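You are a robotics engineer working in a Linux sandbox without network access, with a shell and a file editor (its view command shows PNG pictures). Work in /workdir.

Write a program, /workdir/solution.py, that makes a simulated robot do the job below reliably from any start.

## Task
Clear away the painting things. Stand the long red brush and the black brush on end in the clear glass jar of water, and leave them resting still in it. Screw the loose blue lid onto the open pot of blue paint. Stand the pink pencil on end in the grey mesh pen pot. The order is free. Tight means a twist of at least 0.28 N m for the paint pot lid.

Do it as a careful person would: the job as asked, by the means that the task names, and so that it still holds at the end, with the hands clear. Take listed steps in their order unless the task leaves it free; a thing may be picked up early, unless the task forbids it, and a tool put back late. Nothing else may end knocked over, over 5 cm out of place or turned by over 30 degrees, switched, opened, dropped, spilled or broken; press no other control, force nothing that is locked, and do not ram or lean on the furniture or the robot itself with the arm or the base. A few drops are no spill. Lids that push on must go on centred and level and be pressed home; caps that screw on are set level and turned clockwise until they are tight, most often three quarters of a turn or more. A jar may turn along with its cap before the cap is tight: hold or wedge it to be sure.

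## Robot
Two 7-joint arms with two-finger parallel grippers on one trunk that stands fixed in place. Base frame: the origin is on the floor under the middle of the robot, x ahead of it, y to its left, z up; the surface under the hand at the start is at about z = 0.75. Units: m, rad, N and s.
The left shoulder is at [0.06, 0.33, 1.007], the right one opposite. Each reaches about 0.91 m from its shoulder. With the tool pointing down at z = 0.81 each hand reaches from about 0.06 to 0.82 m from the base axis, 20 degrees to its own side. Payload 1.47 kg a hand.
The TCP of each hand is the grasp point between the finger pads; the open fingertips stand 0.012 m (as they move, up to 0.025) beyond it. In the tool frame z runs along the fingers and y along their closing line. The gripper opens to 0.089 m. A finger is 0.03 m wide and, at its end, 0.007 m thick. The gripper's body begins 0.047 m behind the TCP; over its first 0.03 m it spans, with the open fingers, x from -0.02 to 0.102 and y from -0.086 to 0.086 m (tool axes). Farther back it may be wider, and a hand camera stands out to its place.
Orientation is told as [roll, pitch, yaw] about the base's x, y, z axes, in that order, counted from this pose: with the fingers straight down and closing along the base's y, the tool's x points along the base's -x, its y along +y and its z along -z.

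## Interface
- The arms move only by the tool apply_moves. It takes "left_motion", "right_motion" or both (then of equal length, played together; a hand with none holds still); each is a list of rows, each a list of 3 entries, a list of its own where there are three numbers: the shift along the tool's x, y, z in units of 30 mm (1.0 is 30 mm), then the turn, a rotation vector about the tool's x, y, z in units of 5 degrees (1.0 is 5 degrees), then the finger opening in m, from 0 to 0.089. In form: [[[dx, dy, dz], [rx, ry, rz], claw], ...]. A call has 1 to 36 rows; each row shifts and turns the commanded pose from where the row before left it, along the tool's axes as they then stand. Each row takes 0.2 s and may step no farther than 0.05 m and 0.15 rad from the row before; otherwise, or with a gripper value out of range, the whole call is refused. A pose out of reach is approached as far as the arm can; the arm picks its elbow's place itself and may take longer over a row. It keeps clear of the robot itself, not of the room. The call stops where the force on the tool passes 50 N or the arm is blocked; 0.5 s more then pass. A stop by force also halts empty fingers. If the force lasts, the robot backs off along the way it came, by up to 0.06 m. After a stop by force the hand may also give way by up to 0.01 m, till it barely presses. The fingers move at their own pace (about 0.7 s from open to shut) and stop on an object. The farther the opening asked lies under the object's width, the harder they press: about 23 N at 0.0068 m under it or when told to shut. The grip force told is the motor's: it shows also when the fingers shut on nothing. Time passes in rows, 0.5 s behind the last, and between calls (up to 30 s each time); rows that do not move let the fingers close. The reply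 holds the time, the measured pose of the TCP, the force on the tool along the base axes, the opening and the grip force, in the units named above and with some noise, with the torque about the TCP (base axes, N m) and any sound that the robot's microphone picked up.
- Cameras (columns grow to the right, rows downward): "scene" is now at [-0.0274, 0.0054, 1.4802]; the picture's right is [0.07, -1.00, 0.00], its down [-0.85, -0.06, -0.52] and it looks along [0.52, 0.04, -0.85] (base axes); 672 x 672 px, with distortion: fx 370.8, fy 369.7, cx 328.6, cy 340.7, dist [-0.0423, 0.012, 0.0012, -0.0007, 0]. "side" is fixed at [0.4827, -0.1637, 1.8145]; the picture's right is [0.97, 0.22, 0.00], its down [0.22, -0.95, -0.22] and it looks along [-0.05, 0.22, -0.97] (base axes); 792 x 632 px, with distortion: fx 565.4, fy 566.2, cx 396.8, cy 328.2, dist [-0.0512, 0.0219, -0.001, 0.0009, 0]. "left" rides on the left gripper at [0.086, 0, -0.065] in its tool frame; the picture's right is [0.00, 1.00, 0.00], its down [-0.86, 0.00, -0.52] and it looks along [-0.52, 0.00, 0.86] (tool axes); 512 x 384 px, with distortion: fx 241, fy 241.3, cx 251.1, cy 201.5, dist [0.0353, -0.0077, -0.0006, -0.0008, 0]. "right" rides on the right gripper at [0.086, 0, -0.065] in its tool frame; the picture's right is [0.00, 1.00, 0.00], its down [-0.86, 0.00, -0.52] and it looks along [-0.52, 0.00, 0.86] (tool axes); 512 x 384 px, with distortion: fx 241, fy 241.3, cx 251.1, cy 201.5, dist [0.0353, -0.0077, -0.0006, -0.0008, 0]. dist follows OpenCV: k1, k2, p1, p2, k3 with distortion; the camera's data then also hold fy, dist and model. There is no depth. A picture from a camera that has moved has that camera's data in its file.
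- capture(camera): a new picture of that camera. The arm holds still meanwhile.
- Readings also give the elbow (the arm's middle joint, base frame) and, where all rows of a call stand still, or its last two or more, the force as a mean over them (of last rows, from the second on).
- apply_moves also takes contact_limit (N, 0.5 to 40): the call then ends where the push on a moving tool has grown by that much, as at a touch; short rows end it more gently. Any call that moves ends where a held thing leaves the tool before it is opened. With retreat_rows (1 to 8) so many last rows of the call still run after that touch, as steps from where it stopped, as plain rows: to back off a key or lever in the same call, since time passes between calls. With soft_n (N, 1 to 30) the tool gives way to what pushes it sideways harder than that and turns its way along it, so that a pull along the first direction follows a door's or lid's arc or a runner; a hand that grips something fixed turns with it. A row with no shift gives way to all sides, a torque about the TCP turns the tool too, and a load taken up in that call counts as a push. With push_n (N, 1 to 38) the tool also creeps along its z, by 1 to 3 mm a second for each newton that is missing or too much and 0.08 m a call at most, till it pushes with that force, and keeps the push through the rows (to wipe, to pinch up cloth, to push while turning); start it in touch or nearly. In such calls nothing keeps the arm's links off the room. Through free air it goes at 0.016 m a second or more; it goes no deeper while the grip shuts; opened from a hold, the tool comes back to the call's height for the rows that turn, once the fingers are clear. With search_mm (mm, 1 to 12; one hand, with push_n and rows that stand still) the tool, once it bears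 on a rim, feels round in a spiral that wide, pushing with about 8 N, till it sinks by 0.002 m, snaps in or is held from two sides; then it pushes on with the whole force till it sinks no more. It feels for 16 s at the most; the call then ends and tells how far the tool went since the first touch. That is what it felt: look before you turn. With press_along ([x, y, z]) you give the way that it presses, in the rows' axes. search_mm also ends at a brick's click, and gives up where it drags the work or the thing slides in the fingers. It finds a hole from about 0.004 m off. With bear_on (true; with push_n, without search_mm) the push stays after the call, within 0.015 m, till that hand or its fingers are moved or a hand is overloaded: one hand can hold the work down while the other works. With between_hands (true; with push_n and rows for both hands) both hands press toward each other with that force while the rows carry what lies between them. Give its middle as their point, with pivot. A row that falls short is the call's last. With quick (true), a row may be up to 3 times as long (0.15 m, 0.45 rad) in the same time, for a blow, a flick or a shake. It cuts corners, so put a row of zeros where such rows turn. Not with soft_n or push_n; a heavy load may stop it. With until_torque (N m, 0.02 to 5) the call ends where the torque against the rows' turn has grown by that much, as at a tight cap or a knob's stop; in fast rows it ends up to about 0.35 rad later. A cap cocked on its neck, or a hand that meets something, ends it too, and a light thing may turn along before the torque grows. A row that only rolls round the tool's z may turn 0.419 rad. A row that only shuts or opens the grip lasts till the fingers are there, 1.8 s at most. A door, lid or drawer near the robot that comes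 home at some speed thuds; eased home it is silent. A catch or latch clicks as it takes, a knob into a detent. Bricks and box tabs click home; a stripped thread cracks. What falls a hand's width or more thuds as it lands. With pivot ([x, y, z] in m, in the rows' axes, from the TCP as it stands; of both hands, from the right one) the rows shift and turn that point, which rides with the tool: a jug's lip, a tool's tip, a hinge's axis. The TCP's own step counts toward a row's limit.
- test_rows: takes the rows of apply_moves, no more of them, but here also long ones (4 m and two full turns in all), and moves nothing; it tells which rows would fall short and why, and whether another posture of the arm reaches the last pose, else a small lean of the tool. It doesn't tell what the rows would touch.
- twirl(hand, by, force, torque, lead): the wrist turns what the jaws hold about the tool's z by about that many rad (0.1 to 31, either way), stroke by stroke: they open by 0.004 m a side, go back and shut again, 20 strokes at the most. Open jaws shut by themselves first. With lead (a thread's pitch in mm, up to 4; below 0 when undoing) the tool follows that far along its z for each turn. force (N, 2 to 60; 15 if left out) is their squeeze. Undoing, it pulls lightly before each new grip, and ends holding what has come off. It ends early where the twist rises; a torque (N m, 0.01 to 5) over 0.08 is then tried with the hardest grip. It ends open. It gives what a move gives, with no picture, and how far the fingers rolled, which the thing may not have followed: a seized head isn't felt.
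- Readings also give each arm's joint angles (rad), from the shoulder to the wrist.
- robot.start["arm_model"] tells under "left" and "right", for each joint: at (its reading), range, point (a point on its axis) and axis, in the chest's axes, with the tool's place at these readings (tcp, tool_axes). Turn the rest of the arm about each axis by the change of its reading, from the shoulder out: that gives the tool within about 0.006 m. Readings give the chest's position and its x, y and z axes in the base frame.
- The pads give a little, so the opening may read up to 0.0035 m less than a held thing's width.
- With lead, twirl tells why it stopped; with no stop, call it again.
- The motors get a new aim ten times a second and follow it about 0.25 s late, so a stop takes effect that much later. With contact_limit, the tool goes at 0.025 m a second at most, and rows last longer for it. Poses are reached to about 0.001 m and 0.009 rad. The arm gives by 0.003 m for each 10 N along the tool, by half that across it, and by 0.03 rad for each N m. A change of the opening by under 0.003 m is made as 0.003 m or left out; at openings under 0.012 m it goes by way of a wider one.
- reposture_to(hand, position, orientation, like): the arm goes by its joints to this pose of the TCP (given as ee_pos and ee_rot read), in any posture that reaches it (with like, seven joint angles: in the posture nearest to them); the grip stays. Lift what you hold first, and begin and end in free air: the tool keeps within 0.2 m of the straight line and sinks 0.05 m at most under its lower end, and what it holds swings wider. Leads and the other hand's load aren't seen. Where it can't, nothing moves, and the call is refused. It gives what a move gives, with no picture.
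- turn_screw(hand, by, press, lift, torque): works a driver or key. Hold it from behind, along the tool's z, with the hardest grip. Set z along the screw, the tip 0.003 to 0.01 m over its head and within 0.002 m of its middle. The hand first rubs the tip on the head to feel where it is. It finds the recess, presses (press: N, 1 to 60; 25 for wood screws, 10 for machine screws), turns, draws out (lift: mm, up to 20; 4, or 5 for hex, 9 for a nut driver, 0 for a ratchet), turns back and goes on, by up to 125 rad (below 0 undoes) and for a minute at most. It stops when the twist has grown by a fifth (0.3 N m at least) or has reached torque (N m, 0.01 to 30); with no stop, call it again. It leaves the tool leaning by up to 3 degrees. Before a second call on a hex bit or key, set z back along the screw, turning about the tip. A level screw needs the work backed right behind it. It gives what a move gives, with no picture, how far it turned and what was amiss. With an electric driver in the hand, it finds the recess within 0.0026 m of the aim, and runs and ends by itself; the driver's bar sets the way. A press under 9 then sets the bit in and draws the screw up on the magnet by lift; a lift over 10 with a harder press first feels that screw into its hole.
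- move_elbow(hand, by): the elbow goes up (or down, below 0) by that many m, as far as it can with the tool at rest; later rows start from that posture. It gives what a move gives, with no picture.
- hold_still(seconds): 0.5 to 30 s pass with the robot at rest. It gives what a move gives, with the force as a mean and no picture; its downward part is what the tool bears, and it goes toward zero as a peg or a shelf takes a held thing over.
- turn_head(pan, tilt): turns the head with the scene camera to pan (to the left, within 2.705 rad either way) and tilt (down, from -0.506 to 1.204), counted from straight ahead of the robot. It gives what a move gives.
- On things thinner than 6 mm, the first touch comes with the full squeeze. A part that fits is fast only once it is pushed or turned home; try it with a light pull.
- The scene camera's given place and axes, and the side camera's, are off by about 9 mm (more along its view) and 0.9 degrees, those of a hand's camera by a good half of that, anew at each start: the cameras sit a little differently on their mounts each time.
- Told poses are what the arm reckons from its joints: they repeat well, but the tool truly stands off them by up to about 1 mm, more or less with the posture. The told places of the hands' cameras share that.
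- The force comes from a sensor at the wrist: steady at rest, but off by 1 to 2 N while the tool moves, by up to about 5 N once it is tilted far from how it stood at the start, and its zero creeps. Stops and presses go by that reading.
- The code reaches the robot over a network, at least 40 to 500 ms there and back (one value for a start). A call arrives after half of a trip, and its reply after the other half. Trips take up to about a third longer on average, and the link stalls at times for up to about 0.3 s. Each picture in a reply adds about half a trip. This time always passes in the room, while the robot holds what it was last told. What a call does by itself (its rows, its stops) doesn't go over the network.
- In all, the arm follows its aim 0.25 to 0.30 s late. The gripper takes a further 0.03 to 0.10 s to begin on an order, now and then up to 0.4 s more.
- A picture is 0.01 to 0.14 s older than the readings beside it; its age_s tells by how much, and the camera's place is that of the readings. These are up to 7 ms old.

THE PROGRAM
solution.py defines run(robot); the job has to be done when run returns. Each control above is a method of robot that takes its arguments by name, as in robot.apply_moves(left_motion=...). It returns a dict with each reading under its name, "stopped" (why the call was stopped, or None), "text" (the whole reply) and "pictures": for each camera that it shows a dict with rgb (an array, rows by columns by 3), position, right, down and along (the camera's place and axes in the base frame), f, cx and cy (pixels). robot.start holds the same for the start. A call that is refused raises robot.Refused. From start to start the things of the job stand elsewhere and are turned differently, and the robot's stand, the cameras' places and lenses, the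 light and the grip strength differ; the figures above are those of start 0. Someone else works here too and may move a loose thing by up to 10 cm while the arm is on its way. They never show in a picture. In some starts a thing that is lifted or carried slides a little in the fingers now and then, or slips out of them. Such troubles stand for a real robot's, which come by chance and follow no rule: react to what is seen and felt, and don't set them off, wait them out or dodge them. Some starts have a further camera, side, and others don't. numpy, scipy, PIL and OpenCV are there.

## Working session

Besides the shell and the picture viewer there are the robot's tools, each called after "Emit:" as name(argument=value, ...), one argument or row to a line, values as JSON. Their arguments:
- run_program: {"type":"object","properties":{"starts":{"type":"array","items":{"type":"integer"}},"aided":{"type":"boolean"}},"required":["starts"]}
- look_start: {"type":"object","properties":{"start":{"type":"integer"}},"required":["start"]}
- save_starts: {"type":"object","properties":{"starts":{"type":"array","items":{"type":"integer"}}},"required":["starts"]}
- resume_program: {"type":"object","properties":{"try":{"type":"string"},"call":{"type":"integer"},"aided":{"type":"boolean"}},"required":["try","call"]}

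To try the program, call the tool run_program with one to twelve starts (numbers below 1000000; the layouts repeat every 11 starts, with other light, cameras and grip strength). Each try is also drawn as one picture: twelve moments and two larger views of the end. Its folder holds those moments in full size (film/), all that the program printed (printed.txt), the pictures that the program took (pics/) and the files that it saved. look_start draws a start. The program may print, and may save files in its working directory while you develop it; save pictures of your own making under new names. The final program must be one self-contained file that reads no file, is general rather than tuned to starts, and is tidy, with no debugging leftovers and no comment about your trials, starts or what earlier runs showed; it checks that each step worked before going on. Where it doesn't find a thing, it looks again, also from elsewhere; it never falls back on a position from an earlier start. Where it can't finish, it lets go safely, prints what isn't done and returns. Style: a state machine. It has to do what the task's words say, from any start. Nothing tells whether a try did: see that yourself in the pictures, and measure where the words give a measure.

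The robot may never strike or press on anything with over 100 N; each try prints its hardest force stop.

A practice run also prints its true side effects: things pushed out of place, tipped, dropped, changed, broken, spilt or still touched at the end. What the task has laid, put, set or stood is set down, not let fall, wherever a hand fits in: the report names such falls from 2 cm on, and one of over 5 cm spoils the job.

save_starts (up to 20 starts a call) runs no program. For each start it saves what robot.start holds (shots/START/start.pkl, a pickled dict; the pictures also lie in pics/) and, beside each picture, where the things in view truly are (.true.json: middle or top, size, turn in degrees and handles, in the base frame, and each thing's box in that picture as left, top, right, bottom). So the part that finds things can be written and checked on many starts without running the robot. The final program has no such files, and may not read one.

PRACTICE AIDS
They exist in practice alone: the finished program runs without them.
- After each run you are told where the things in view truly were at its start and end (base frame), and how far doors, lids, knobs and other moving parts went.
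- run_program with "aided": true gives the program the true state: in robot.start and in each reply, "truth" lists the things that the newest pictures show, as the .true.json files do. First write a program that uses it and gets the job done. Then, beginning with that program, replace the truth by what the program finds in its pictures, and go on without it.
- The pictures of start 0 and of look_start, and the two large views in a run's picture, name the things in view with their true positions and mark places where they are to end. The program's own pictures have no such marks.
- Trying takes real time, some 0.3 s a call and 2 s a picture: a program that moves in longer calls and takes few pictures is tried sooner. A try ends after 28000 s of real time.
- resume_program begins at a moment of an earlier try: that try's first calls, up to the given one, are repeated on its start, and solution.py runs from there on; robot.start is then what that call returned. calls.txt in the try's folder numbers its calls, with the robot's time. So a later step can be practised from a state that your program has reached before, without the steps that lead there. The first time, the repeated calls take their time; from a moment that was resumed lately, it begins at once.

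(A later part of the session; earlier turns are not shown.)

View /workdir/v/a.png

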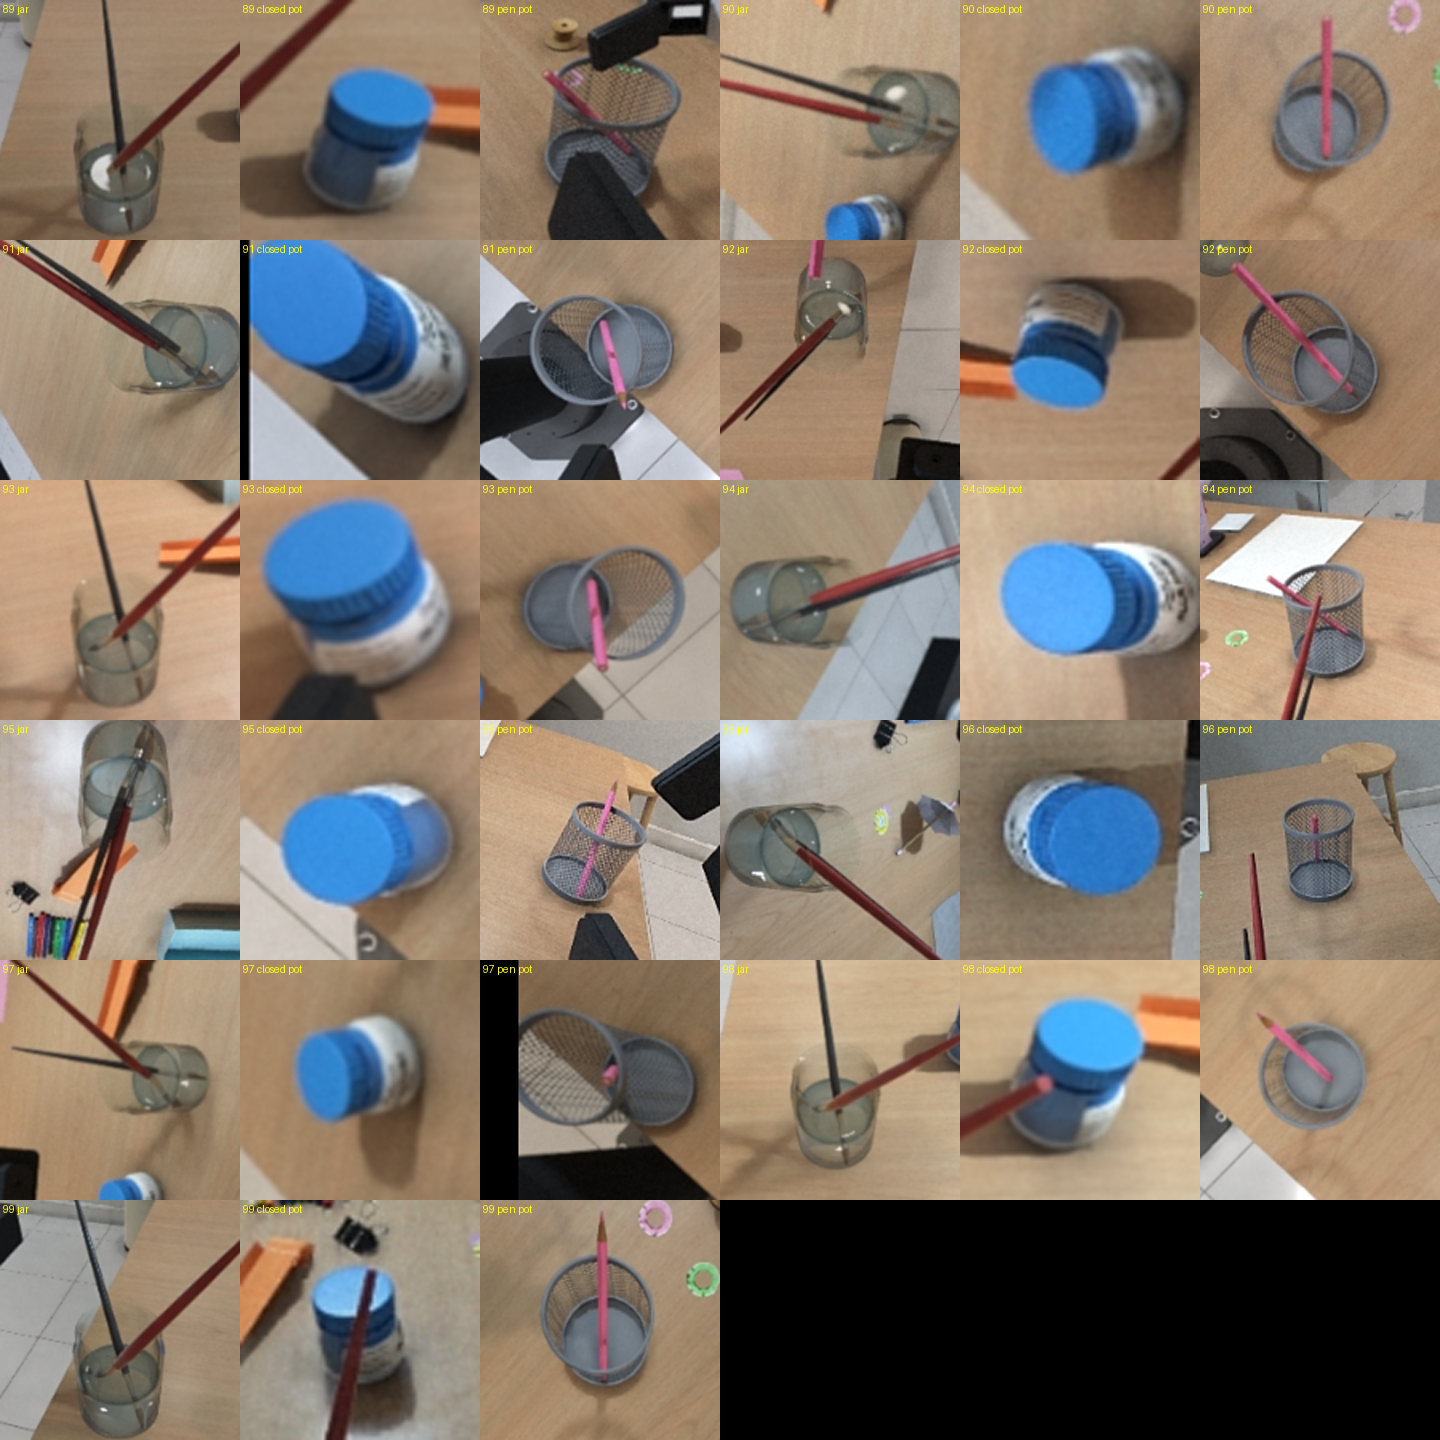

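```bash
cd /workdir && cat src/80_sticks.py; sed -n 205,275p runs/035_start94/calls.txt | cut -c1-220
```

```text
# --------------------------------------------------------------------------- the sticks

LEANS = (Lean(0.0, 0.0), Lean(rad(12), 0.0), Lean(rad(12), rad(6)))
Stance = namedtuple("Stance", "azimuth aside roll")


class StickWork(Handling):
    """Picks the pencil and the brushes off the table and stands them in their vessels."""
    flipped = False

    def _grasp_routes(self, name, grips, either_way, leans):
        """Down onto the stick with the fingertips on the table, the camera towards the stick's top."""
        stick, hand, routes = self.scene.sticks[name], hand_balls(NARROW_OPENING), []
        for (rank, grip), flipped, lean in itertools.product(enumerate(grips), (False, True)[:1 + either_way], leans):
            way = stick.reversed() if flipped else stick
            grasp = Pose(way.point(grip), tool_axes(-UP, way.direction)).leaned(lean.down)
            grasp = grasp.backed(fingertip(NARROW_OPENING))
            grasp = grasp.shifted((TABLE - lowest(place_balls(hand, *grasp))) * UP)
            raised = grasp.leaned(lean.up)
            poses = [raised.shifted(0.15 * UP + 0.02 * way.direction), raised.shifted(0.11 * UP), grasp]
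            cost = self.scene.tightness(hand, poses, 0.003, 0.015, ("table", name))
            routes.append(Route(cost + 0.2 * rank + 2 * lean.up + 20 * lean.down, poses, (grip, flipped, *lean)))
        return routes

    def take(self, name):
        """Picks the stick up by its handle. Returns the arm, or None if no hand gets at the handle."""
        kind = STICKS[name]
        return self._pick(name, lambda: self._grasp_routes(name, kind.grips, kind.either_end, LEANS[:2]))

    def shift(self, name):
        """Moves the stick, held wherever there is room, to where its handle can be taken."""
        length = STICKS[name].length
        grips = sorted(np.arange(0.02, length - 0.015, 0.015), key=lambda grip: abs(grip - length / 2))
        arm = self._pick(name, lambda: self._grasp_routes(name, grips, True, LEANS))
        if arm is None:
            raise Setback(f"no hand gets at the {name}")
        self.lay_down(arm)

    def _pick(self, name, routes):
        arm, route = self.reach_for(name, routes)
        if arm is None:
            return None
        _, above, grasp = route.poses
        arm.set_fingers(NARROW_OPENING)
        arm.go(above, grasp.shifted(0.014 * UP))
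        if arm.touch_down(0.02) is None:
            raise Setback(f"the fingers do not meet the table beside the {name}")
        if arm.pose.p[2] > grasp.p[2] + 0.004:
            self.doubt(f"the fingers stand on something beside the {name}")
        kind, (grip, self.flipped, *_) = STICKS[name], route.detail
        if not 0.004 < arm.set_fingers(0.0) < 2 * kind.radius + 0.003:
            raise Setback(f"the fingers did not close on the {name}")
        if arm.opening < stick_width(name, kind.length - grip if self.flipped else grip) - 0.0012:
            self.doubt(f"the fingers closed on too thin a part of the {name}")
        stick = self.scene.sticks[name].reversed() if self.flipped else self.scene.sticks[name]
        held = Stick(*(arm.pose.local(stick) * (1, 0, 1)))
        if off_lengthwise(self.eyes.take(arm), name, Stick(*arm.pose.world(held)), self.flipped):
            self.doubt(f"the {name} has been moved along its length")
        del self.scene.sticks[name]
        self._note_stick(arm, name, held)
        arm.go(above)
        return arm

    @staticmethod
    def _note_stick(arm, name, held):
        arm.load = Load(name, held, held.balls(STICKS[name].radius))

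    @staticmethod
    def _check_held(arm):
        if not arm.holds():
            raise Setback(f"the {arm.load.name} has slipped out of the fingers")

    def _standing_route(self, arm, stance):
        """Foot first through the vessel's mouth, down to a lean against the rim, and away."""
        held, kind = arm.load.place, STICKS[arm.load.name]
        vessel, xy = ROUNDS[kind.vessel], self.scene.rounds[kind.vessel]
        u, side = heading(stance.azimuth), stance.aside * heading(stance.azimuth + math.pi / 2)
        reach = math.sqrt((vessel.bore - kind.radius - 0.004) ** 2 - stance.aside ** 2)
        foot = at_height(xy, vessel.floor + 0.002) + side - 0.45 * reach * u
        lean = unit(at_height(xy, vessel.height) + side + reach * u - foot)
        R = rotation(stance.roll * lean) @ tool_axes(np.cross(lean, np.cross(u, lean)), lean)
        R = R @ tool_axes(np.cross(held.direction, (0, 1, 0)), held.direction).T
        feet = [at_height(xy, vessel.height + 0.025) + side, at_height(xy, vessel.height - 0.015) + side, foot]
        inward = [Pose(place - R @ held.foot, R) for place in feet]
        outward = [inward[-1].backed(0.045), inward[-1].backed(0.055).shifted(0.09 * UP)]
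        blocks_watcher = max(0.0, (foot - self.body.other(arm).kinematics.shoulder) @ u - 0.6)
        cost = abs(stance.roll) + 25 * abs(stance.aside) + 3 * blocks_watcher
        cost += self.scene.tightness(arm.load.balls, inward, 0.002, 0.009, ("table", kind.vessel))
        if cost < math.inf:
            cost += self.scene.tightness(hand_balls(0.024), inward + outward, 0.004, 0.025)
        return Route(cost, inward + outward, stance)

    def stand(self, arm):
        """Stands the held stick in its vessel while the other hand's camera watches."""
        name, watcher = arm.load.name, self.body.other(arm)
        vessel = STICKS[name].vessel
        stances = [Stance(*values) for values in itertools.product(
            around(20), (0.0, -0.008, 0.008, -0.014, 0.014), np.radians([0, -25, 25, -50, 50]))]
        tried = []
        for _ in range(5):
            self.planner.park(watcher)
            routes = [self._standing_route(arm, stance) for stance in stances]
            plan = self.planner.begin(self.planner.plans(arm, routes, most=150, tries=8), f"the {vessel}")
            keep_off = self.planner.arm_balls(arm, plan.postures).reshape(-1, 4)
            stick = Stick(*arm.pose.world(arm.load.place))
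            view = self.eyes.look_across(watcher, vessel, stick, arm.pose.R[:, 1], keep_off, tried)
            if view:
                tried.append(view.camera.p)
                route = self._line_up(arm, plan.route, view)
                if route and self._insert(arm, route):
                    break
            stances = [stance for stance in stances if stance.azimuth != plan.route.detail.azimuth]
        else:
            raise Setback(f"the {name} does not go into the {vessel}")
        self.scene.sticks[name] = Stick(*arm.pose.world(arm.load.place))
        arm.release(0.024)
        arm.go(route.poses[3], step=0.015)
        arm.go(route.poses[4])
        arm.set_fingers(WIDE_OPEN)

    def _line_up(self, arm, planned, view):
        """Corrects the route till the picture shows the foot over the mouth. None if it needs a new plan."""
        name = arm.load.name
        for _ in range(3):
            self._check_held(arm)
            seen = find_held(view, name, arm.pose, arm.load.place, self.flipped)
            if seen:
                self._note_stick(arm, name, seen.place)
            if not self.eyes.refresh(view, STICKS[name].vessel) or not seen:
                return None
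            route = self._standing_route(arm, planned.detail)
            distance, angle = route.poses[0].gap(planned.poses[0])
            if route.cost == math.inf or distance > 0.025 or angle > 0.2 or not arm.reaches(*route.poses):
                return None
            correction = np.linalg.norm(route.poses[0].world(seen.place.foot) - arm.pose.world(seen.place.foot))
            arm.go(route.poses[0])
            if correction < 0.008:
                return route
            view = self.eyes.take(self.body.other(arm))
        return None

    def _insert(self, arm, route):
        """Lowers the stick till its foot stands. Takes it out again if it is not in the vessel."""
        over, mouth, down = route.poses[:3]
        vessel = STICKS[arm.load.name].vessel
        planned = self.scene.rounds[vessel]
        touched = arm.feel(mouth, down.shifted(0.008 * UP), step=0.005) or arm.feel(down.shifted(-0.014 * UP))
        self._check_held(arm)
        seen = find_round(self.eyes.take(self.body.other(arm)), vessel, planned, 0.4)
        moved = seen and np.linalg.norm(seen.place - planned) > 0.008
        if touched and arm.pose.p[2] < down.p[2] + 0.012 and not moved:
            return True
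        arm.go(*[pose for pose in (mouth, over) if pose.p[2] > arm.pose.p[2]], step=0.015)
        return False

    def check(self, name):
        """Makes sure, with both hands' cameras, that the stick stands in its vessel and has come to rest."""
        vessel, before = STICKS[name].vessel, None
        for _ in range(6):
            self.body.rest(1.5)
            views = [self.eyes.take(arm) for arm in self.body.arms.values()]
            seen = find_standing(views, name, self.scene.rounds[vessel])
            if seen is None:
                break
            self.scene.sticks[name] = seen.place
            if before and standing_match(views, name, before.foot[None], before.direction[None]) > 0.85 * seen.score:
                return
            before = seen.place
        raise Setback(f"the {name} is not seen to rest in the {vessel}")
205 353.1 s reposture_to
206 353.4 s capture
207 361.4 s reposture_to
208 361.6 s capture
209 372.8 s reposture_to
210 375.8 s reposture_to
211 376.1 s capture
212 378.0 s reposture_to
213 378.3 s capture
214 380.4 s reposture_to
215 380.7 s capture
216 383.5 s reposture_to
217 386.5 s reposture_to
218 386.7 s capture
219 389.4 s reposture_to
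220 389.6 s capture
221 393.2 s reposture_to
222 393.5 s capture
223 414.3 s reposture_to
224 414.6 s test_rows
225 414.8 s capture
226 417.4 s apply_moves
227 419.4 s apply_moves
228 420.8 s apply_moves
229 424.3 s apply_moves
230 425.7 s apply_moves
231 427.1 s apply_moves
232 429.1 s apply_moves
233 430.3 s apply_moves
234 431.7 s apply_moves
235 443.5 s apply_moves
236 445.3 s apply_moves
237 448.4 s reposture_to
238 450.9 s reposture_to
239 451.1 s capture
240 453.2 s reposture_to
241 453.4 s capture
242 456.5 s reposture_to
243 459.4 s reposture_to
244 459.7 s capture
245 461.4 s reposture_to
246 461.7 s capture
247 473.6 s reposture_to
248 473.8 s capture
249 489.3 s reposture_to
250 489.5 s test_rows
251 489.8 s capture
252 492.4 s apply_moves
253 494.2 s apply_moves
254 495.6 s apply_moves
255 499.0 s apply_moves
256 500.4 s apply_moves
257 501.8 s apply_moves
258 502.1 s capture
259 503.9 s apply_moves
260 505.5 s reposture_to
261 506.8 s reposture_to
262 507.1 s test_rows
263 507.4 s capture
264 514.3 s apply_moves
265 515.7 s apply_moves
266 517.2 s apply_moves
267 519.1 s apply_moves
268 521.8 s reposture_to
269 524.3 s reposture_to
270 524.5 s capture
271 527.0 s reposture_to
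272 527.3 s capture
273 530.3 s reposture_to
274 533.2 s reposture_to
275 533.5 s capture
```

View /workdir/runs/035_start94/film.png

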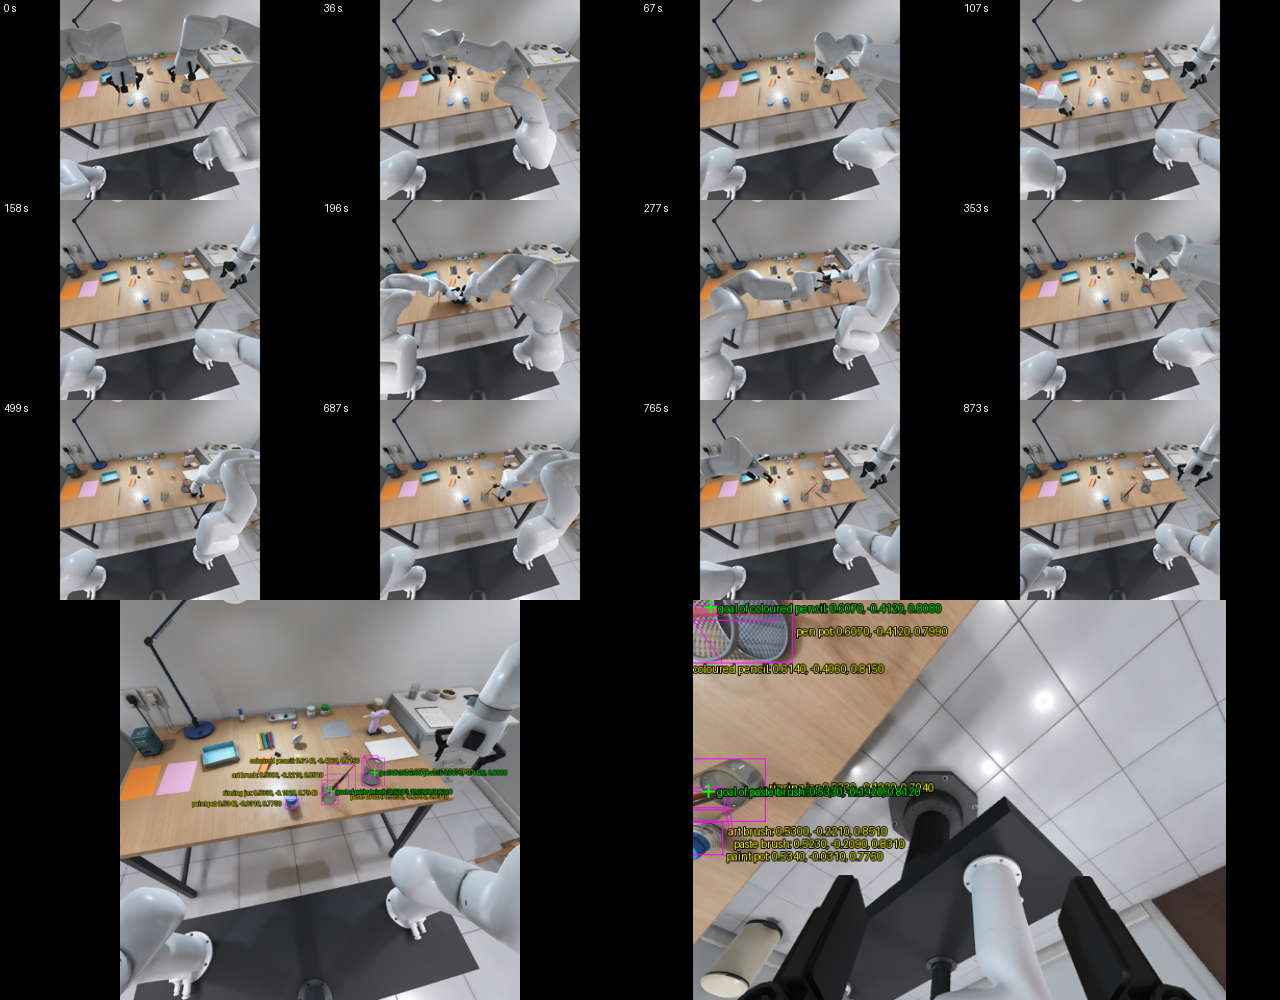

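```bash
cd /workdir && ls runs/035_start94/pics | grep png | tr '\n' ' '; echo; sed -n 165,206p runs/035_start94/calls.txt | tr '\n' ';'; echo; sed -n 275,345p runs/035_start94/calls.txt | tr '\n' ';'; cat mont.py; cat src/70_handling.py
```

```text
000_left.png 000_right.png 000_scene.png 000_side.png 004_left.png 008_left.png 011_left.png 013_left.png 016_left.png 018_left.png 022_right.png 027_right.png 029_right.png 032_right.png 034_right.png 037_right.png 041_left.png 043_left.png 047_right.png 049_right.png 054_right.png 069_left.png 081_left.png 082_left.png 091_left.png 103_left.png 110_left.png 120_right.png 126_right.png 175_right.png 179_right.png 187_right.png 196_left.png 202_left.png 208_left.png 209_right.png 212_left.png 213_right.png 219_right.png 235_left.png 237_left.png 240_right.png 243_right.png 245_right.png 249_left.png 251_left.png 253_left.png 256_right.png 258_right.png 261_right.png 265_right.png 280_left.png 282_left.png 285_right.png 287_right.png 290_right.png 293_right.png 301_right.png 306_right.png 313_left.png 316_left.png 319_right.png 321_right.png 325_left.png 333_left.png 342_right.png 348_right.png 354_left.png 355_right.png 357_left.png 358_right.png 363_right.png 378_left.png 380_left.png 384_right.png 386_right.png 390_right.png 394_right.png 409_left.png 411_left.png 414_right.png 416_right.png 420_right.png 427_right.png 431_right.png 438_left.png 441_left.png 444_right.png 446_right.png 450_right.png 457_right.png 466_left.png 471_left.png 477_left.png 478_right.png 480_left.png 481_right.png 485_left.png 487_left.png 491_right.png 493_right.png 
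165 270.8 s test_rows;166 271.8 s apply_moves;167 277.4 s apply_moves;168 279.9 s apply_moves;169 280.1 s capture;170 281.8 s apply_moves;171 283.6 s apply_moves;172 285.0 s apply_moves;173 287.0 s apply_moves;174 289.2 s hold_still;175 289.5 s capture;176 290.0 s capture;177 292.8 s hold_still;178 293.1 s capture;179 293.5 s capture;180 297.6 s reposture_to;181 298.8 s reposture_to;182 305.0 s reposture_to;183 306.2 s reposture_to;184 306.5 s test_rows;185 306.7 s capture;186 309.3 s apply_moves;187 311.1 s apply_moves;188 312.5 s apply_moves;189 315.9 s apply_moves;190 317.3 s apply_moves;191 318.9 s apply_moves;192 320.9 s apply_moves;193 322.1 s apply_moves;194 323.3 s apply_moves;195 335.1 s apply_moves;196 336.9 s apply_moves;197 340.3 s reposture_to;198 342.7 s reposture_to;199 342.9 s capture;200 344.9 s reposture_to;201 345.1 s capture;202 347.9 s reposture_to;203 351.1 s reposture_to;204 351.4 s capture;205 353.1 s reposture_to;206 353.4 s capture;
275 533.5 s capture;276 536.7 s reposture_to;277 537.0 s capture;278 545.5 s reposture_to;279 548.8 s reposture_to;280 549.0 s test_rows;281 549.3 s capture;282 552.4 s apply_moves;283 554.3 s apply_moves;284 555.7 s apply_moves;285 559.1 s apply_moves;286 560.5 s apply_moves;287 562.1 s apply_moves;288 562.4 s capture;289 564.2 s apply_moves;290 568.5 s reposture_to;291 569.6 s reposture_to;292 569.9 s test_rows;293 573.0 s reposture_to;294 575.1 s reposture_to;295 576.9 s reposture_to;296 578.3 s reposture_to;297 578.6 s capture;298 579.5 s test_rows;299 580.5 s apply_moves;300 585.5 s apply_moves;301 587.6 s apply_moves;302 587.8 s capture;303 589.4 s apply_moves;304 590.8 s apply_moves;305 592.4 s apply_moves;306 594.2 s apply_moves;307 596.4 s hold_still;308 596.7 s capture;309 597.1 s capture;310 599.8 s hold_still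;311 600.0 s capture;312 600.4 s capture;313 603.9 s reposture_to;314 607.4 s reposture_to;315 609.7 s reposture_to;316 610.0 s test_rows;317 610.2 s capture;318 612.7 s apply_moves;319 614.5 s apply_moves;320 615.9 s apply_moves;321 619.2 s apply_moves;322 620.6 s apply_moves;323 622.2 s apply_moves;324 623.4 s apply_moves;325 624.6 s apply_moves;326 626.0 s apply_moves;327 636.2 s apply_moves;328 638.0 s apply_moves;329 639.8 s reposture_to;330 641.6 s reposture_to;331 641.8 s capture;332 644.4 s reposture_to;333 644.6 s capture;334 647.6 s reposture_to;335 652.0 s reposture_to;336 652.2 s capture;337 654.1 s reposture_to;338 654.4 s capture;339 663.5 s reposture_to;340 664.7 s reposture_to;341 665.0 s test_rows;342 665.2 s capture;343 668.2 s reposture_to;344 669.9 s reposture_to;345 670.1 s test_rows;import sys
from PIL import Image, ImageDraw
def mont(files,out,cols=3,scale=1.0,crop=None,labels=None):
    ims=[]
    for f in files:
        im=Image.open(f).convert('RGB') if isinstance(f,str) else Image.fromarray(f)
        if crop: im=im.crop(crop)
        if scale!=1: im=im.resize((int(im.width*scale),int(im.height*scale)),Image.LANCZOS)
        ims.append(im)
    w=max(i.width for i in ims);h=max(i.height for i in ims)
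    rows=(len(ims)+cols-1)//cols
    M=Image.new('RGB',(w*cols,h*rows))
    for k,i in enumerate(ims):
        M.paste(i,((k%cols)*w,(k//cols)*h))
        t=labels[k] if labels else (files[k][-40:] if isinstance(files[k],str) else str(k))
        ImageDraw.Draw(M).text(((k%cols)*w+3,(k//cols)*h+3),t,fill=(255,255,0))
    M.save(out)
if __name__=='__main__':
    mont(sys.argv[4:],sys.argv[1],int(sys.argv[2]),float(sys.argv[3]))
# ----------------------------------------------------------------------------- handling

HOVER = 0.125
NARROW_OPENING = 0.02
TOUCH_HEIGHT = fingertip(NARROW_OPENING) + 0.0007
# How far a hand leans where it hovers over a thing and where it grasps it.
Lean = namedtuple("Lean", "up down")


class Handling:
    """What the work on the lid and the work on the sticks have in common."""

    def __init__(self, body, scene, planner, eyes):
        self.body, self.scene, self.planner, self.eyes = body, scene, planner, eyes
        self.doubts = Counter()

    def doubt(self, words):
        """A setback over a sign that can mislead. If fresh looks do not clear it up, the later checks decide."""
        self.doubts[words] += 1
        if self.doubts[words] <= 2:
            raise Setback(words)

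    def reach_for(self, name, routes, arms=None):
        """Hovers over the thing with one of the arms and looks, anew if it has moved. Returns the arm and its way."""
        for _ in range(4):
            choice = routes()
            plans = [self.planner.plans(arm, choice) for arm in arms or self.body.arms.values()]
            if not any(plans):
                return None, None
            plans = min(filter(None, plans), key=lambda found: found[0].cost)
            arm = plans[0].arm
            self.planner.park(self.body.other(arm))
            plan = self.planner.begin(plans, f"reach the {name}")
            self.eyes.locate(self.eyes.take(arm), name)
            for route in routes():
                distance, angle = route.poses[-1].gap(plan.route.poses[-1])
                if route.detail == plan.route.detail and route.cost < math.inf and distance < 0.02 and angle < 0.2:
                    return arm, route
        raise Setback(f"the {name} does not stay in one place")

    def _hover_over_free_place(self, arm, below, what, avoid=()):
        """Takes the balls below the hand over a free stretch of the table, if it can be in reach of both arms.

        Returns the pose there and the one at which the balls meet the table."""
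        far_shoulder, height = self.body.other(arm).kinematics.shoulder, (below[:, 2] + below[:, 3]).max()
        spots = [(x, y) for x in np.arange(0.47, 0.68, 0.03) for y in np.arange(-0.42, 0.43, 0.03)
                 if all(math.dist((x, y), place[:2]) > 0.08 for place in avoid)]
        routes = []
        for angle in around(30):
            R = tool_axes(-UP, heading(angle))
            places = np.array([at_height(spot, height) for spot in spots])
            thing, hand = place_balls(below, places, R), place_balls(arm.shape(), places, R)
            gap = self.scene.clearance(hand, ("table",))
            cost = (squeeze(gap, 0.04) + squeeze(self.scene.clearance(thing, ("table",)), 0.08)
                    + 4 * np.linalg.norm(places - arm.pose.p, axis=1) + 0.3 * arm.pose.gap(Pose(places, R))[1]
                    + 8 * np.maximum(0.0, np.linalg.norm((places - far_shoulder)[:, :2], axis=1) - 0.68))
            free = (gap > 0.015) & (self.scene.clutter_gap(thing) > 0.012) & (thing[..., 0].min(axis=1) > NEAR_EDGE)
            routes += [Route(cost[i], [Pose(places[i] + HOVER * UP, R), Pose(places[i], R)], None)
                       for i in np.flatnonzero(free)]
        hover, down = self.planner.begin(self.planner.plans(arm, routes), what).route.poses
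        self.eyes.refresh(self.eyes.take(arm))
        if self.scene.tightness(arm.shape(), [hover, down], 0.004, 0.004, ("table",)) == math.inf:
            raise Setback("the free place is taken")
        return hover, down

    def feel_table(self, arm):
        """Touches the bare table to learn the arm's sag. A touch that comes early is repeated at another place."""
        self.planner.park(self.body.other(arm))
        arm.set_fingers(NARROW_OPENING)
        room, touches = np.array([[0.0, 0.0, TOUCH_HEIGHT - 0.03, 0.03]]), []
        for _ in range(2):
            hover, down = self._hover_over_free_place(arm, room, "touch the table", touches)
            if arm.feel(down.shifted(0.014 * UP), step=0.005) or arm.touch_down(0.024) is None:
                raise Setback(f"the {arm.name} hand does not meet the table where it should")
            touches.append(arm.pose.p)
            arm.go(hover)
            if touches[-1][2] < down.p[2] + 0.002:
                break
        arm.sag += min(touch[2] for touch in touches) - down.p[2]
        arm.aim = arm.pose
        arm.set_fingers(WIDE_OPEN)

    def lay_down(self, arm):
        """Lays what the hand holds on a free stretch of the table."""
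        name = arm.load.name
        hover, down = self._hover_over_free_place(arm, arm.load.balls, f"lay the {name} down")
        if not arm.feel(down.shifted(-0.03 * UP), step=0.005):
            raise Setback(f"the {name} does not meet the table")
        arm.release(arm.opening + 0.014)
        arm.go(hover)
        arm.set_fingers(WIDE_OPEN)

    def let_go(self, arm):
        """As a last resort, lowers what the hand holds where it is and opens only once it is borne."""
        start = arm.pose
        if arm.feel(Pose(at_height(start.p, 0.0), start.R), step=0.005):
            arm.release(arm.opening + 0.014)
            arm.move(start)

    def withdraw(self, arm):
        """Takes a hand up to free air, backwards first if that is the freer way."""
        start = arm.pose
        rise = max(0.0, TABLE + 0.22 - start.p[2]) * UP
        if arm.load is None:
            arm.set_fingers(max(arm.claw, arm.opening + 0.012 * arm.holds()))
            ways = [[start.backed(by), start.backed(by).shifted(rise)] for by in (0.0, 0.04, 0.08)]
        else:
            ways = [[start.shifted(rise + 0.04 * UP * (abs(start.R[2, 2]) < 0.9))]]

        def room(way):
            path = subdivide([start] + way, 0.01, 0.1)
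            balls = place_balls(arm.shape(), np.array([a.p for a in path]), start.R)
            gaps = np.minimum(self.scene.clearance(balls), gap_between(balls, self.body.other(arm).balls()))
            return np.minimum(gaps - 0.01, 0.0).sum() + 10 * min(gaps[-1] - 0.03, 0.0)

        way = max(ways, key=room)
        if start.gap(way[-1])[0] > 0.001:
            arm.move(*way, step=0.01, contact_limit=10)
        if arm.load is None:
            arm.set_fingers(WIDE_OPEN)
```

```bash
cd /workdir && p=runs/035_start94/pics && python3 mont.py v/a.png 3 1.0 $p/219_right.png $p/245_right.png $p/265_right.png $p/293_right.png $p/301_right.png $p/306_right.png $p/363_right.png $p/390_right.png $p/394_right.png $p/420_right.png $p/427_right.png $p/431_right.png
```

```text
(no output)
```

View /workdir/v/a.png

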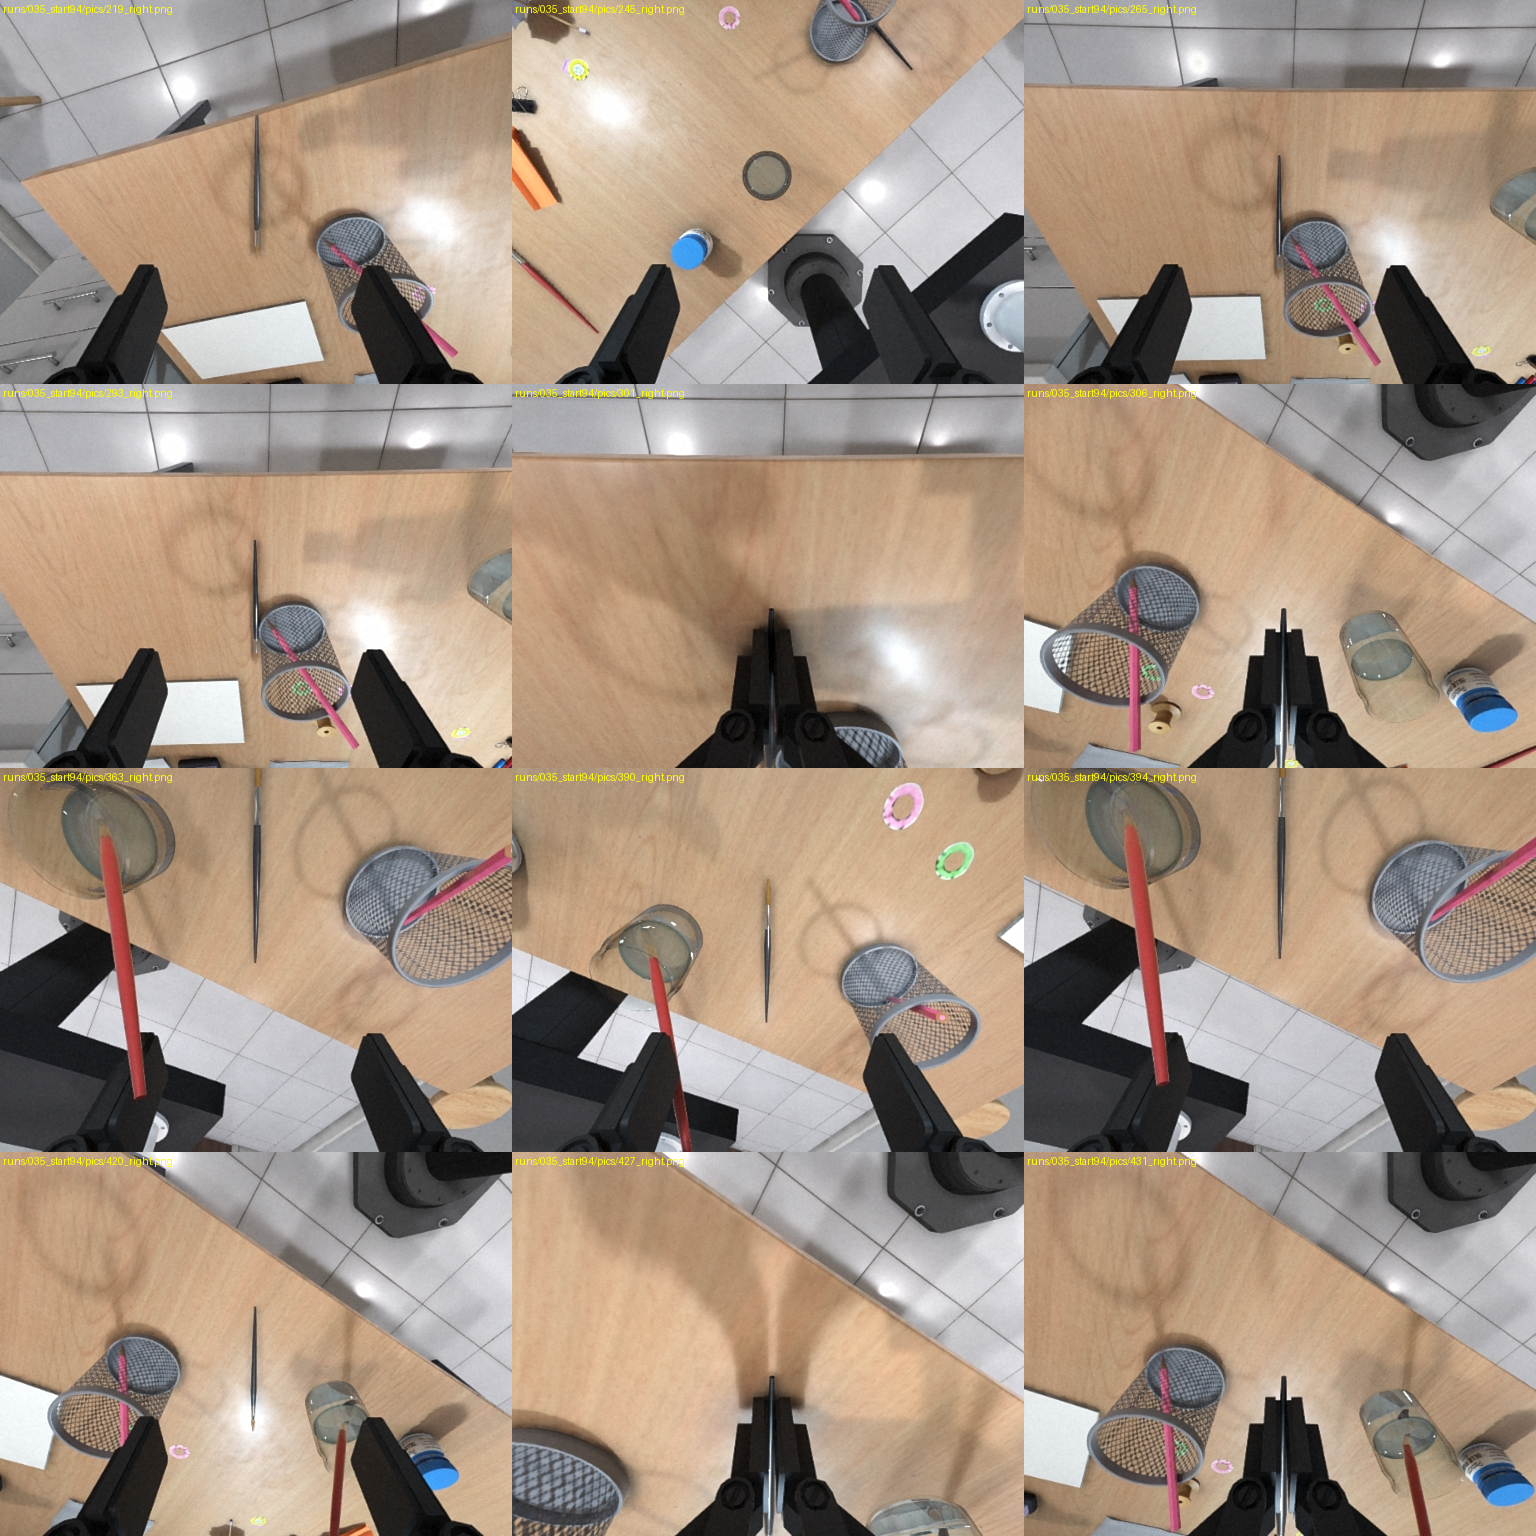

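```bash
cd /workdir && grep -n -A14 "def stick_width" src/*.py; grep -n -B2 -A22 "^PROFILES\|^STRIPES\|^PATTERNS\|^LOOKS" src/55_stickfinding.py | head -80; cat src/90_machine.py
```

```text
src/55_stickfinding.py:32:def stick_width(name, from_foot):
src/55_stickfinding.py-33-    places, radii, _, weights = PATTERNS[name]
src/55_stickfinding.py-34-    return 2 * np.interp(from_foot, places[weights > 0], radii[weights > 0])
src/55_stickfinding.py-35-
src/55_stickfinding.py-36-
src/55_stickfinding.py-37-def is_red(shades):
src/55_stickfinding.py-38-    return shades[..., 2:] > 0.4 * SHADES["red"][2] / SHADE_SPREAD[2]
src/55_stickfinding.py-39-
src/55_stickfinding.py-40-
src/55_stickfinding.py-41-def stick_match(view, name, feet, directions, flipped=False):
src/55_stickfinding.py-42-    """How much better a stick in each of these places explains the picture than its surroundings do; 1 at most."""
src/55_stickfinding.py-43-    places, radii, shades, weights = PATTERNS[name]
src/55_stickfinding.py-44-    points = feet[:, None] + (STICKS[name].length - places if flipped else places)[:, None] * directions[:, None]
src/55_stickfinding.py-45-    pixels = view.project(points)
src/55_stickfinding.py-46-    normals = unit(view.project(points + 0.001 * directions[:, None]) - pixels)[..., ::-1] * (-1, 1)
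23-
24-
25:PATTERNS = {
26-    "pencil": pattern("pencil", ((0.013, 0.027, 0.15, 0.2, "pink"), (0.127, 0.987, 1.0, 1.0, "pink"))),
27-    "black brush": pattern("black brush", brush_parts("black")),
28-    "red brush": pattern("red brush", brush_parts("red")),
29-}
30-
31-
32-def stick_width(name, from_foot):
33-    places, radii, _, weights = PATTERNS[name]
34-    return 2 * np.interp(from_foot, places[weights > 0], radii[weights > 0])
35-
36-
37-def is_red(shades):
38-    return shades[..., 2:] > 0.4 * SHADES["red"][2] / SHADE_SPREAD[2]
39-
40-
41-def stick_match(view, name, feet, directions, flipped=False):
42-    """How much better a stick in each of these places explains the picture than its surroundings do; 1 at most."""
43-    places, radii, shades, weights = PATTERNS[name]
44-    points = feet[:, None] + (STICKS[name].length - places if flipped else places)[:, None] * directions[:, None]
45-    pixels = view.project(points)
46-    normals = unit(view.project(points + 0.001 * directions[:, None]) - pixels)[..., ::-1] * (-1, 1)
47-    half = (radii * view.focal[0] / np.maximum(view.camera.local(points)[..., 2], 0.03))[..., None]
# ------------------------------------------------------------------------ state machine

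JOBS = {
    "lid": "screw the lid tight onto the paint pot",
    "pencil": "stand the pencil in the pen pot",
    "black brush": "stand the black brush in the jar",
    "red brush": "stand the red brush in the jar",
}
MOST_ATTEMPTS = 9
MOST_SETBACKS = 36
State = enum.Enum("State", """
    CALIBRATE SURVEY FEEL_TABLE CHOOSE
    TAKE_LID TURN_LID_OVER SEAT_LID START_THREAD TIGHTEN
    INSPECT_LID TAKE_LID_OFF SHIFT_POT RETURN_POT
    TAKE_STICK SHIFT_STICK STAND_STICK CHECK_STICK
    RECOVER FINISH LET_GO DONE""")
LAST_RESORT = {State.FINISH: State.LET_GO, State.LET_GO: State.DONE}


class ClearAway:
    """The job as a state machine. Each state is a method that returns the next state."""

    def __init__(self, robot):
        self.robot, self.body, self.scene = robot, Body(robot), Scene()
        self.planner = Planner(self.body, self.scene)
        self.eyes = Eyes(self.body, self.scene, self.planner)
        parts = self.body, self.scene, self.planner, self.eyes
        self.lid, self.sticks = LidWork(*parts), StickWork(*parts)
        self.done, self.felt, self.attempts, self.setbacks = set(), set(), Counter(), 0
        self.job = self.arm = self.route = self.pot_home = None
        self.threaded = self.just_surveyed = False

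    def run(self):
        state = State.CALIBRATE
        while state is not State.DONE:
            try:
                state = getattr(self, state.name.lower())()
            except (Setback, self.robot.Refused, ArithmeticError, LookupError, ValueError, cv2.error) as trouble:
                print(f"{state.name}: {trouble}")
                self.setbacks += 1
                state = LAST_RESORT.get(state, State.RECOVER if self.setbacks < MOST_SETBACKS else State.FINISH)
        for job, words in JOBS.items():
            print("done:" if job in self.done else "NOT DONE:", words)

    def calibrate(self):
        for arm in self.body.arms.values():
            if arm.name not in self.eyes.corrections and self.attempts[arm.name, "camera"] < 3:
                self.attempts[arm.name, "camera"] += 1
                self.eyes.calibrate(arm)
        return State.SURVEY

    def survey(self):
        self.eyes.survey()
        for name in STICKS:
            standing = name in self.scene.sticks and self.scene.sticks[name].stands
            (self.done.add if standing else self.done.discard)(name)
        if "closed pot" not in self.scene.rounds:
            self.done.discard("lid")
            self.threaded = False
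        self.just_surveyed = True
        return State.FEEL_TABLE

    def feel_table(self):
        for arm in reversed(self.body.arms.values()):
            if arm.name not in self.felt and self.attempts[arm.name, "touch"] < 2:
                self.attempts[arm.name, "touch"] += 1
                self.lid.feel_table(arm)
                self.felt.add(arm.name)
        return State.CHOOSE

    def choose(self):
        rounds, sticks = self.scene.rounds, self.scene.sticks
        left = [job for job in JOBS if job not in self.done and self.attempts[job] < MOST_ATTEMPTS]
        just_surveyed, self.just_surveyed = self.just_surveyed, False
        pot_away = self.pot_home is not None and self.lid.pot_name in rounds
        if pot_away and "lid" not in left and self.attempts["pot"] < 3:
            return State.RETURN_POT
        if not left:
            return State.FINISH if just_surveyed else State.SURVEY
        self.job = min(left, key=lambda job: self.attempts[job] // 3)
        self.planner.variety = 0.3 * min(self.attempts[self.job], 3)
        self.attempts[self.job] += 1
        if self.job == "lid" and "closed pot" in rounds:
            return State.INSPECT_LID
        if self.job == "lid" and "lid" in rounds and "open pot" in rounds:
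            return State.TAKE_LID
        if self.job in sticks and STICKS[self.job].vessel in rounds:
            return State.TAKE_STICK
        raise Setback(f"did not find what it takes to {JOBS[self.job]}")

    def take_lid(self):
        seaters = self.lid.seaters(self.scene.rounds["open pot"])
        if not seaters:
            return State.SHIFT_POT
        self.arm, upturned = self.lid.take(seaters)
        return State.TURN_LID_OVER if upturned else State.SEAT_LID

    def turn_lid_over(self):
        self.arm = self.lid.turn_over(self.arm)
        return State.SEAT_LID

    def seat_lid(self):
        self.route = self.lid.seat(self.arm)
        return State.START_THREAD

    def start_thread(self):
        self.lid.start_thread(self.arm, self.route)
        self.threaded = True
        return State.TIGHTEN

    def tighten(self):
        twist = self.lid.tighten()
        if twist is None:
            return State.SHIFT_POT
        print(f"the lid is tight at a twist of {twist:.2f} N m")
        self.done.add("lid")
        return State.CHOOSE

    def inspect_lid(self):
        self.arm, self.route = self.lid.hover_over_lid_on_pot()
        if self.arm is None:
            return State.TIGHTEN if self.threaded else State.SHIFT_POT
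        if not self.lid.sits_right(self.arm):
            return State.TAKE_LID_OFF
        if self.threaded:
            return State.TIGHTEN
        self.lid.grip_on_pot(self.arm, self.route)
        return State.START_THREAD

    def take_lid_off(self):
        self.lid.take_off(self.arm, self.route)
        return State.SURVEY

    def shift_pot(self):
        if self.pot_home is None:
            self.pot_home = self.scene.rounds[self.lid.pot_name]
        self.lid.move_pot(self.lid.roomy_place())
        return State.CHOOSE

    def return_pot(self):
        self.attempts["pot"] += 1
        if np.linalg.norm(self.scene.rounds[self.lid.pot_name] - self.pot_home) > 0.035:
            self.lid.move_pot(self.pot_home)
        self.pot_home = None
        return State.CHOOSE

    def take_stick(self):
        self.arm = self.sticks.take(self.job)
        return State.STAND_STICK if self.arm else State.SHIFT_STICK

    def shift_stick(self):
        self.sticks.shift(self.job)
        return State.SURVEY

    def stand_stick(self):
        self.sticks.stand(self.arm)
        return State.CHECK_STICK

    def check_stick(self):
        self.sticks.check(self.job)
        self.done.add(self.job)
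        return State.CHOOSE

    def recover(self):
        """Gets both hands up and empty, so that the table can be looked over afresh."""
        arms = sorted(self.body.arms.values(), key=lambda arm: (arm.load is not None, -arm.pose.p[2]))
        for arm in arms:
            arm.aim = arm.pose
            if not arm.holds():
                arm.load = None
            self.sticks.withdraw(arm)
        for arm in arms:
            if arm.load:
                self.planner.park(self.body.other(arm))
                self.sticks.lay_down(arm)
        return State.CALIBRATE

    def finish(self):
        self.recover()
        for arm in self.body.arms.values():
            self.planner.park(arm)
        self.body.rest(2.0)
        return State.DONE

    def let_go(self):
        for arm in self.body.arms.values():
            if arm.load and arm.holds():
                self.sticks.let_go(arm)
        return State.DONE


def run(robot):
    ClearAway(robot).run()
```

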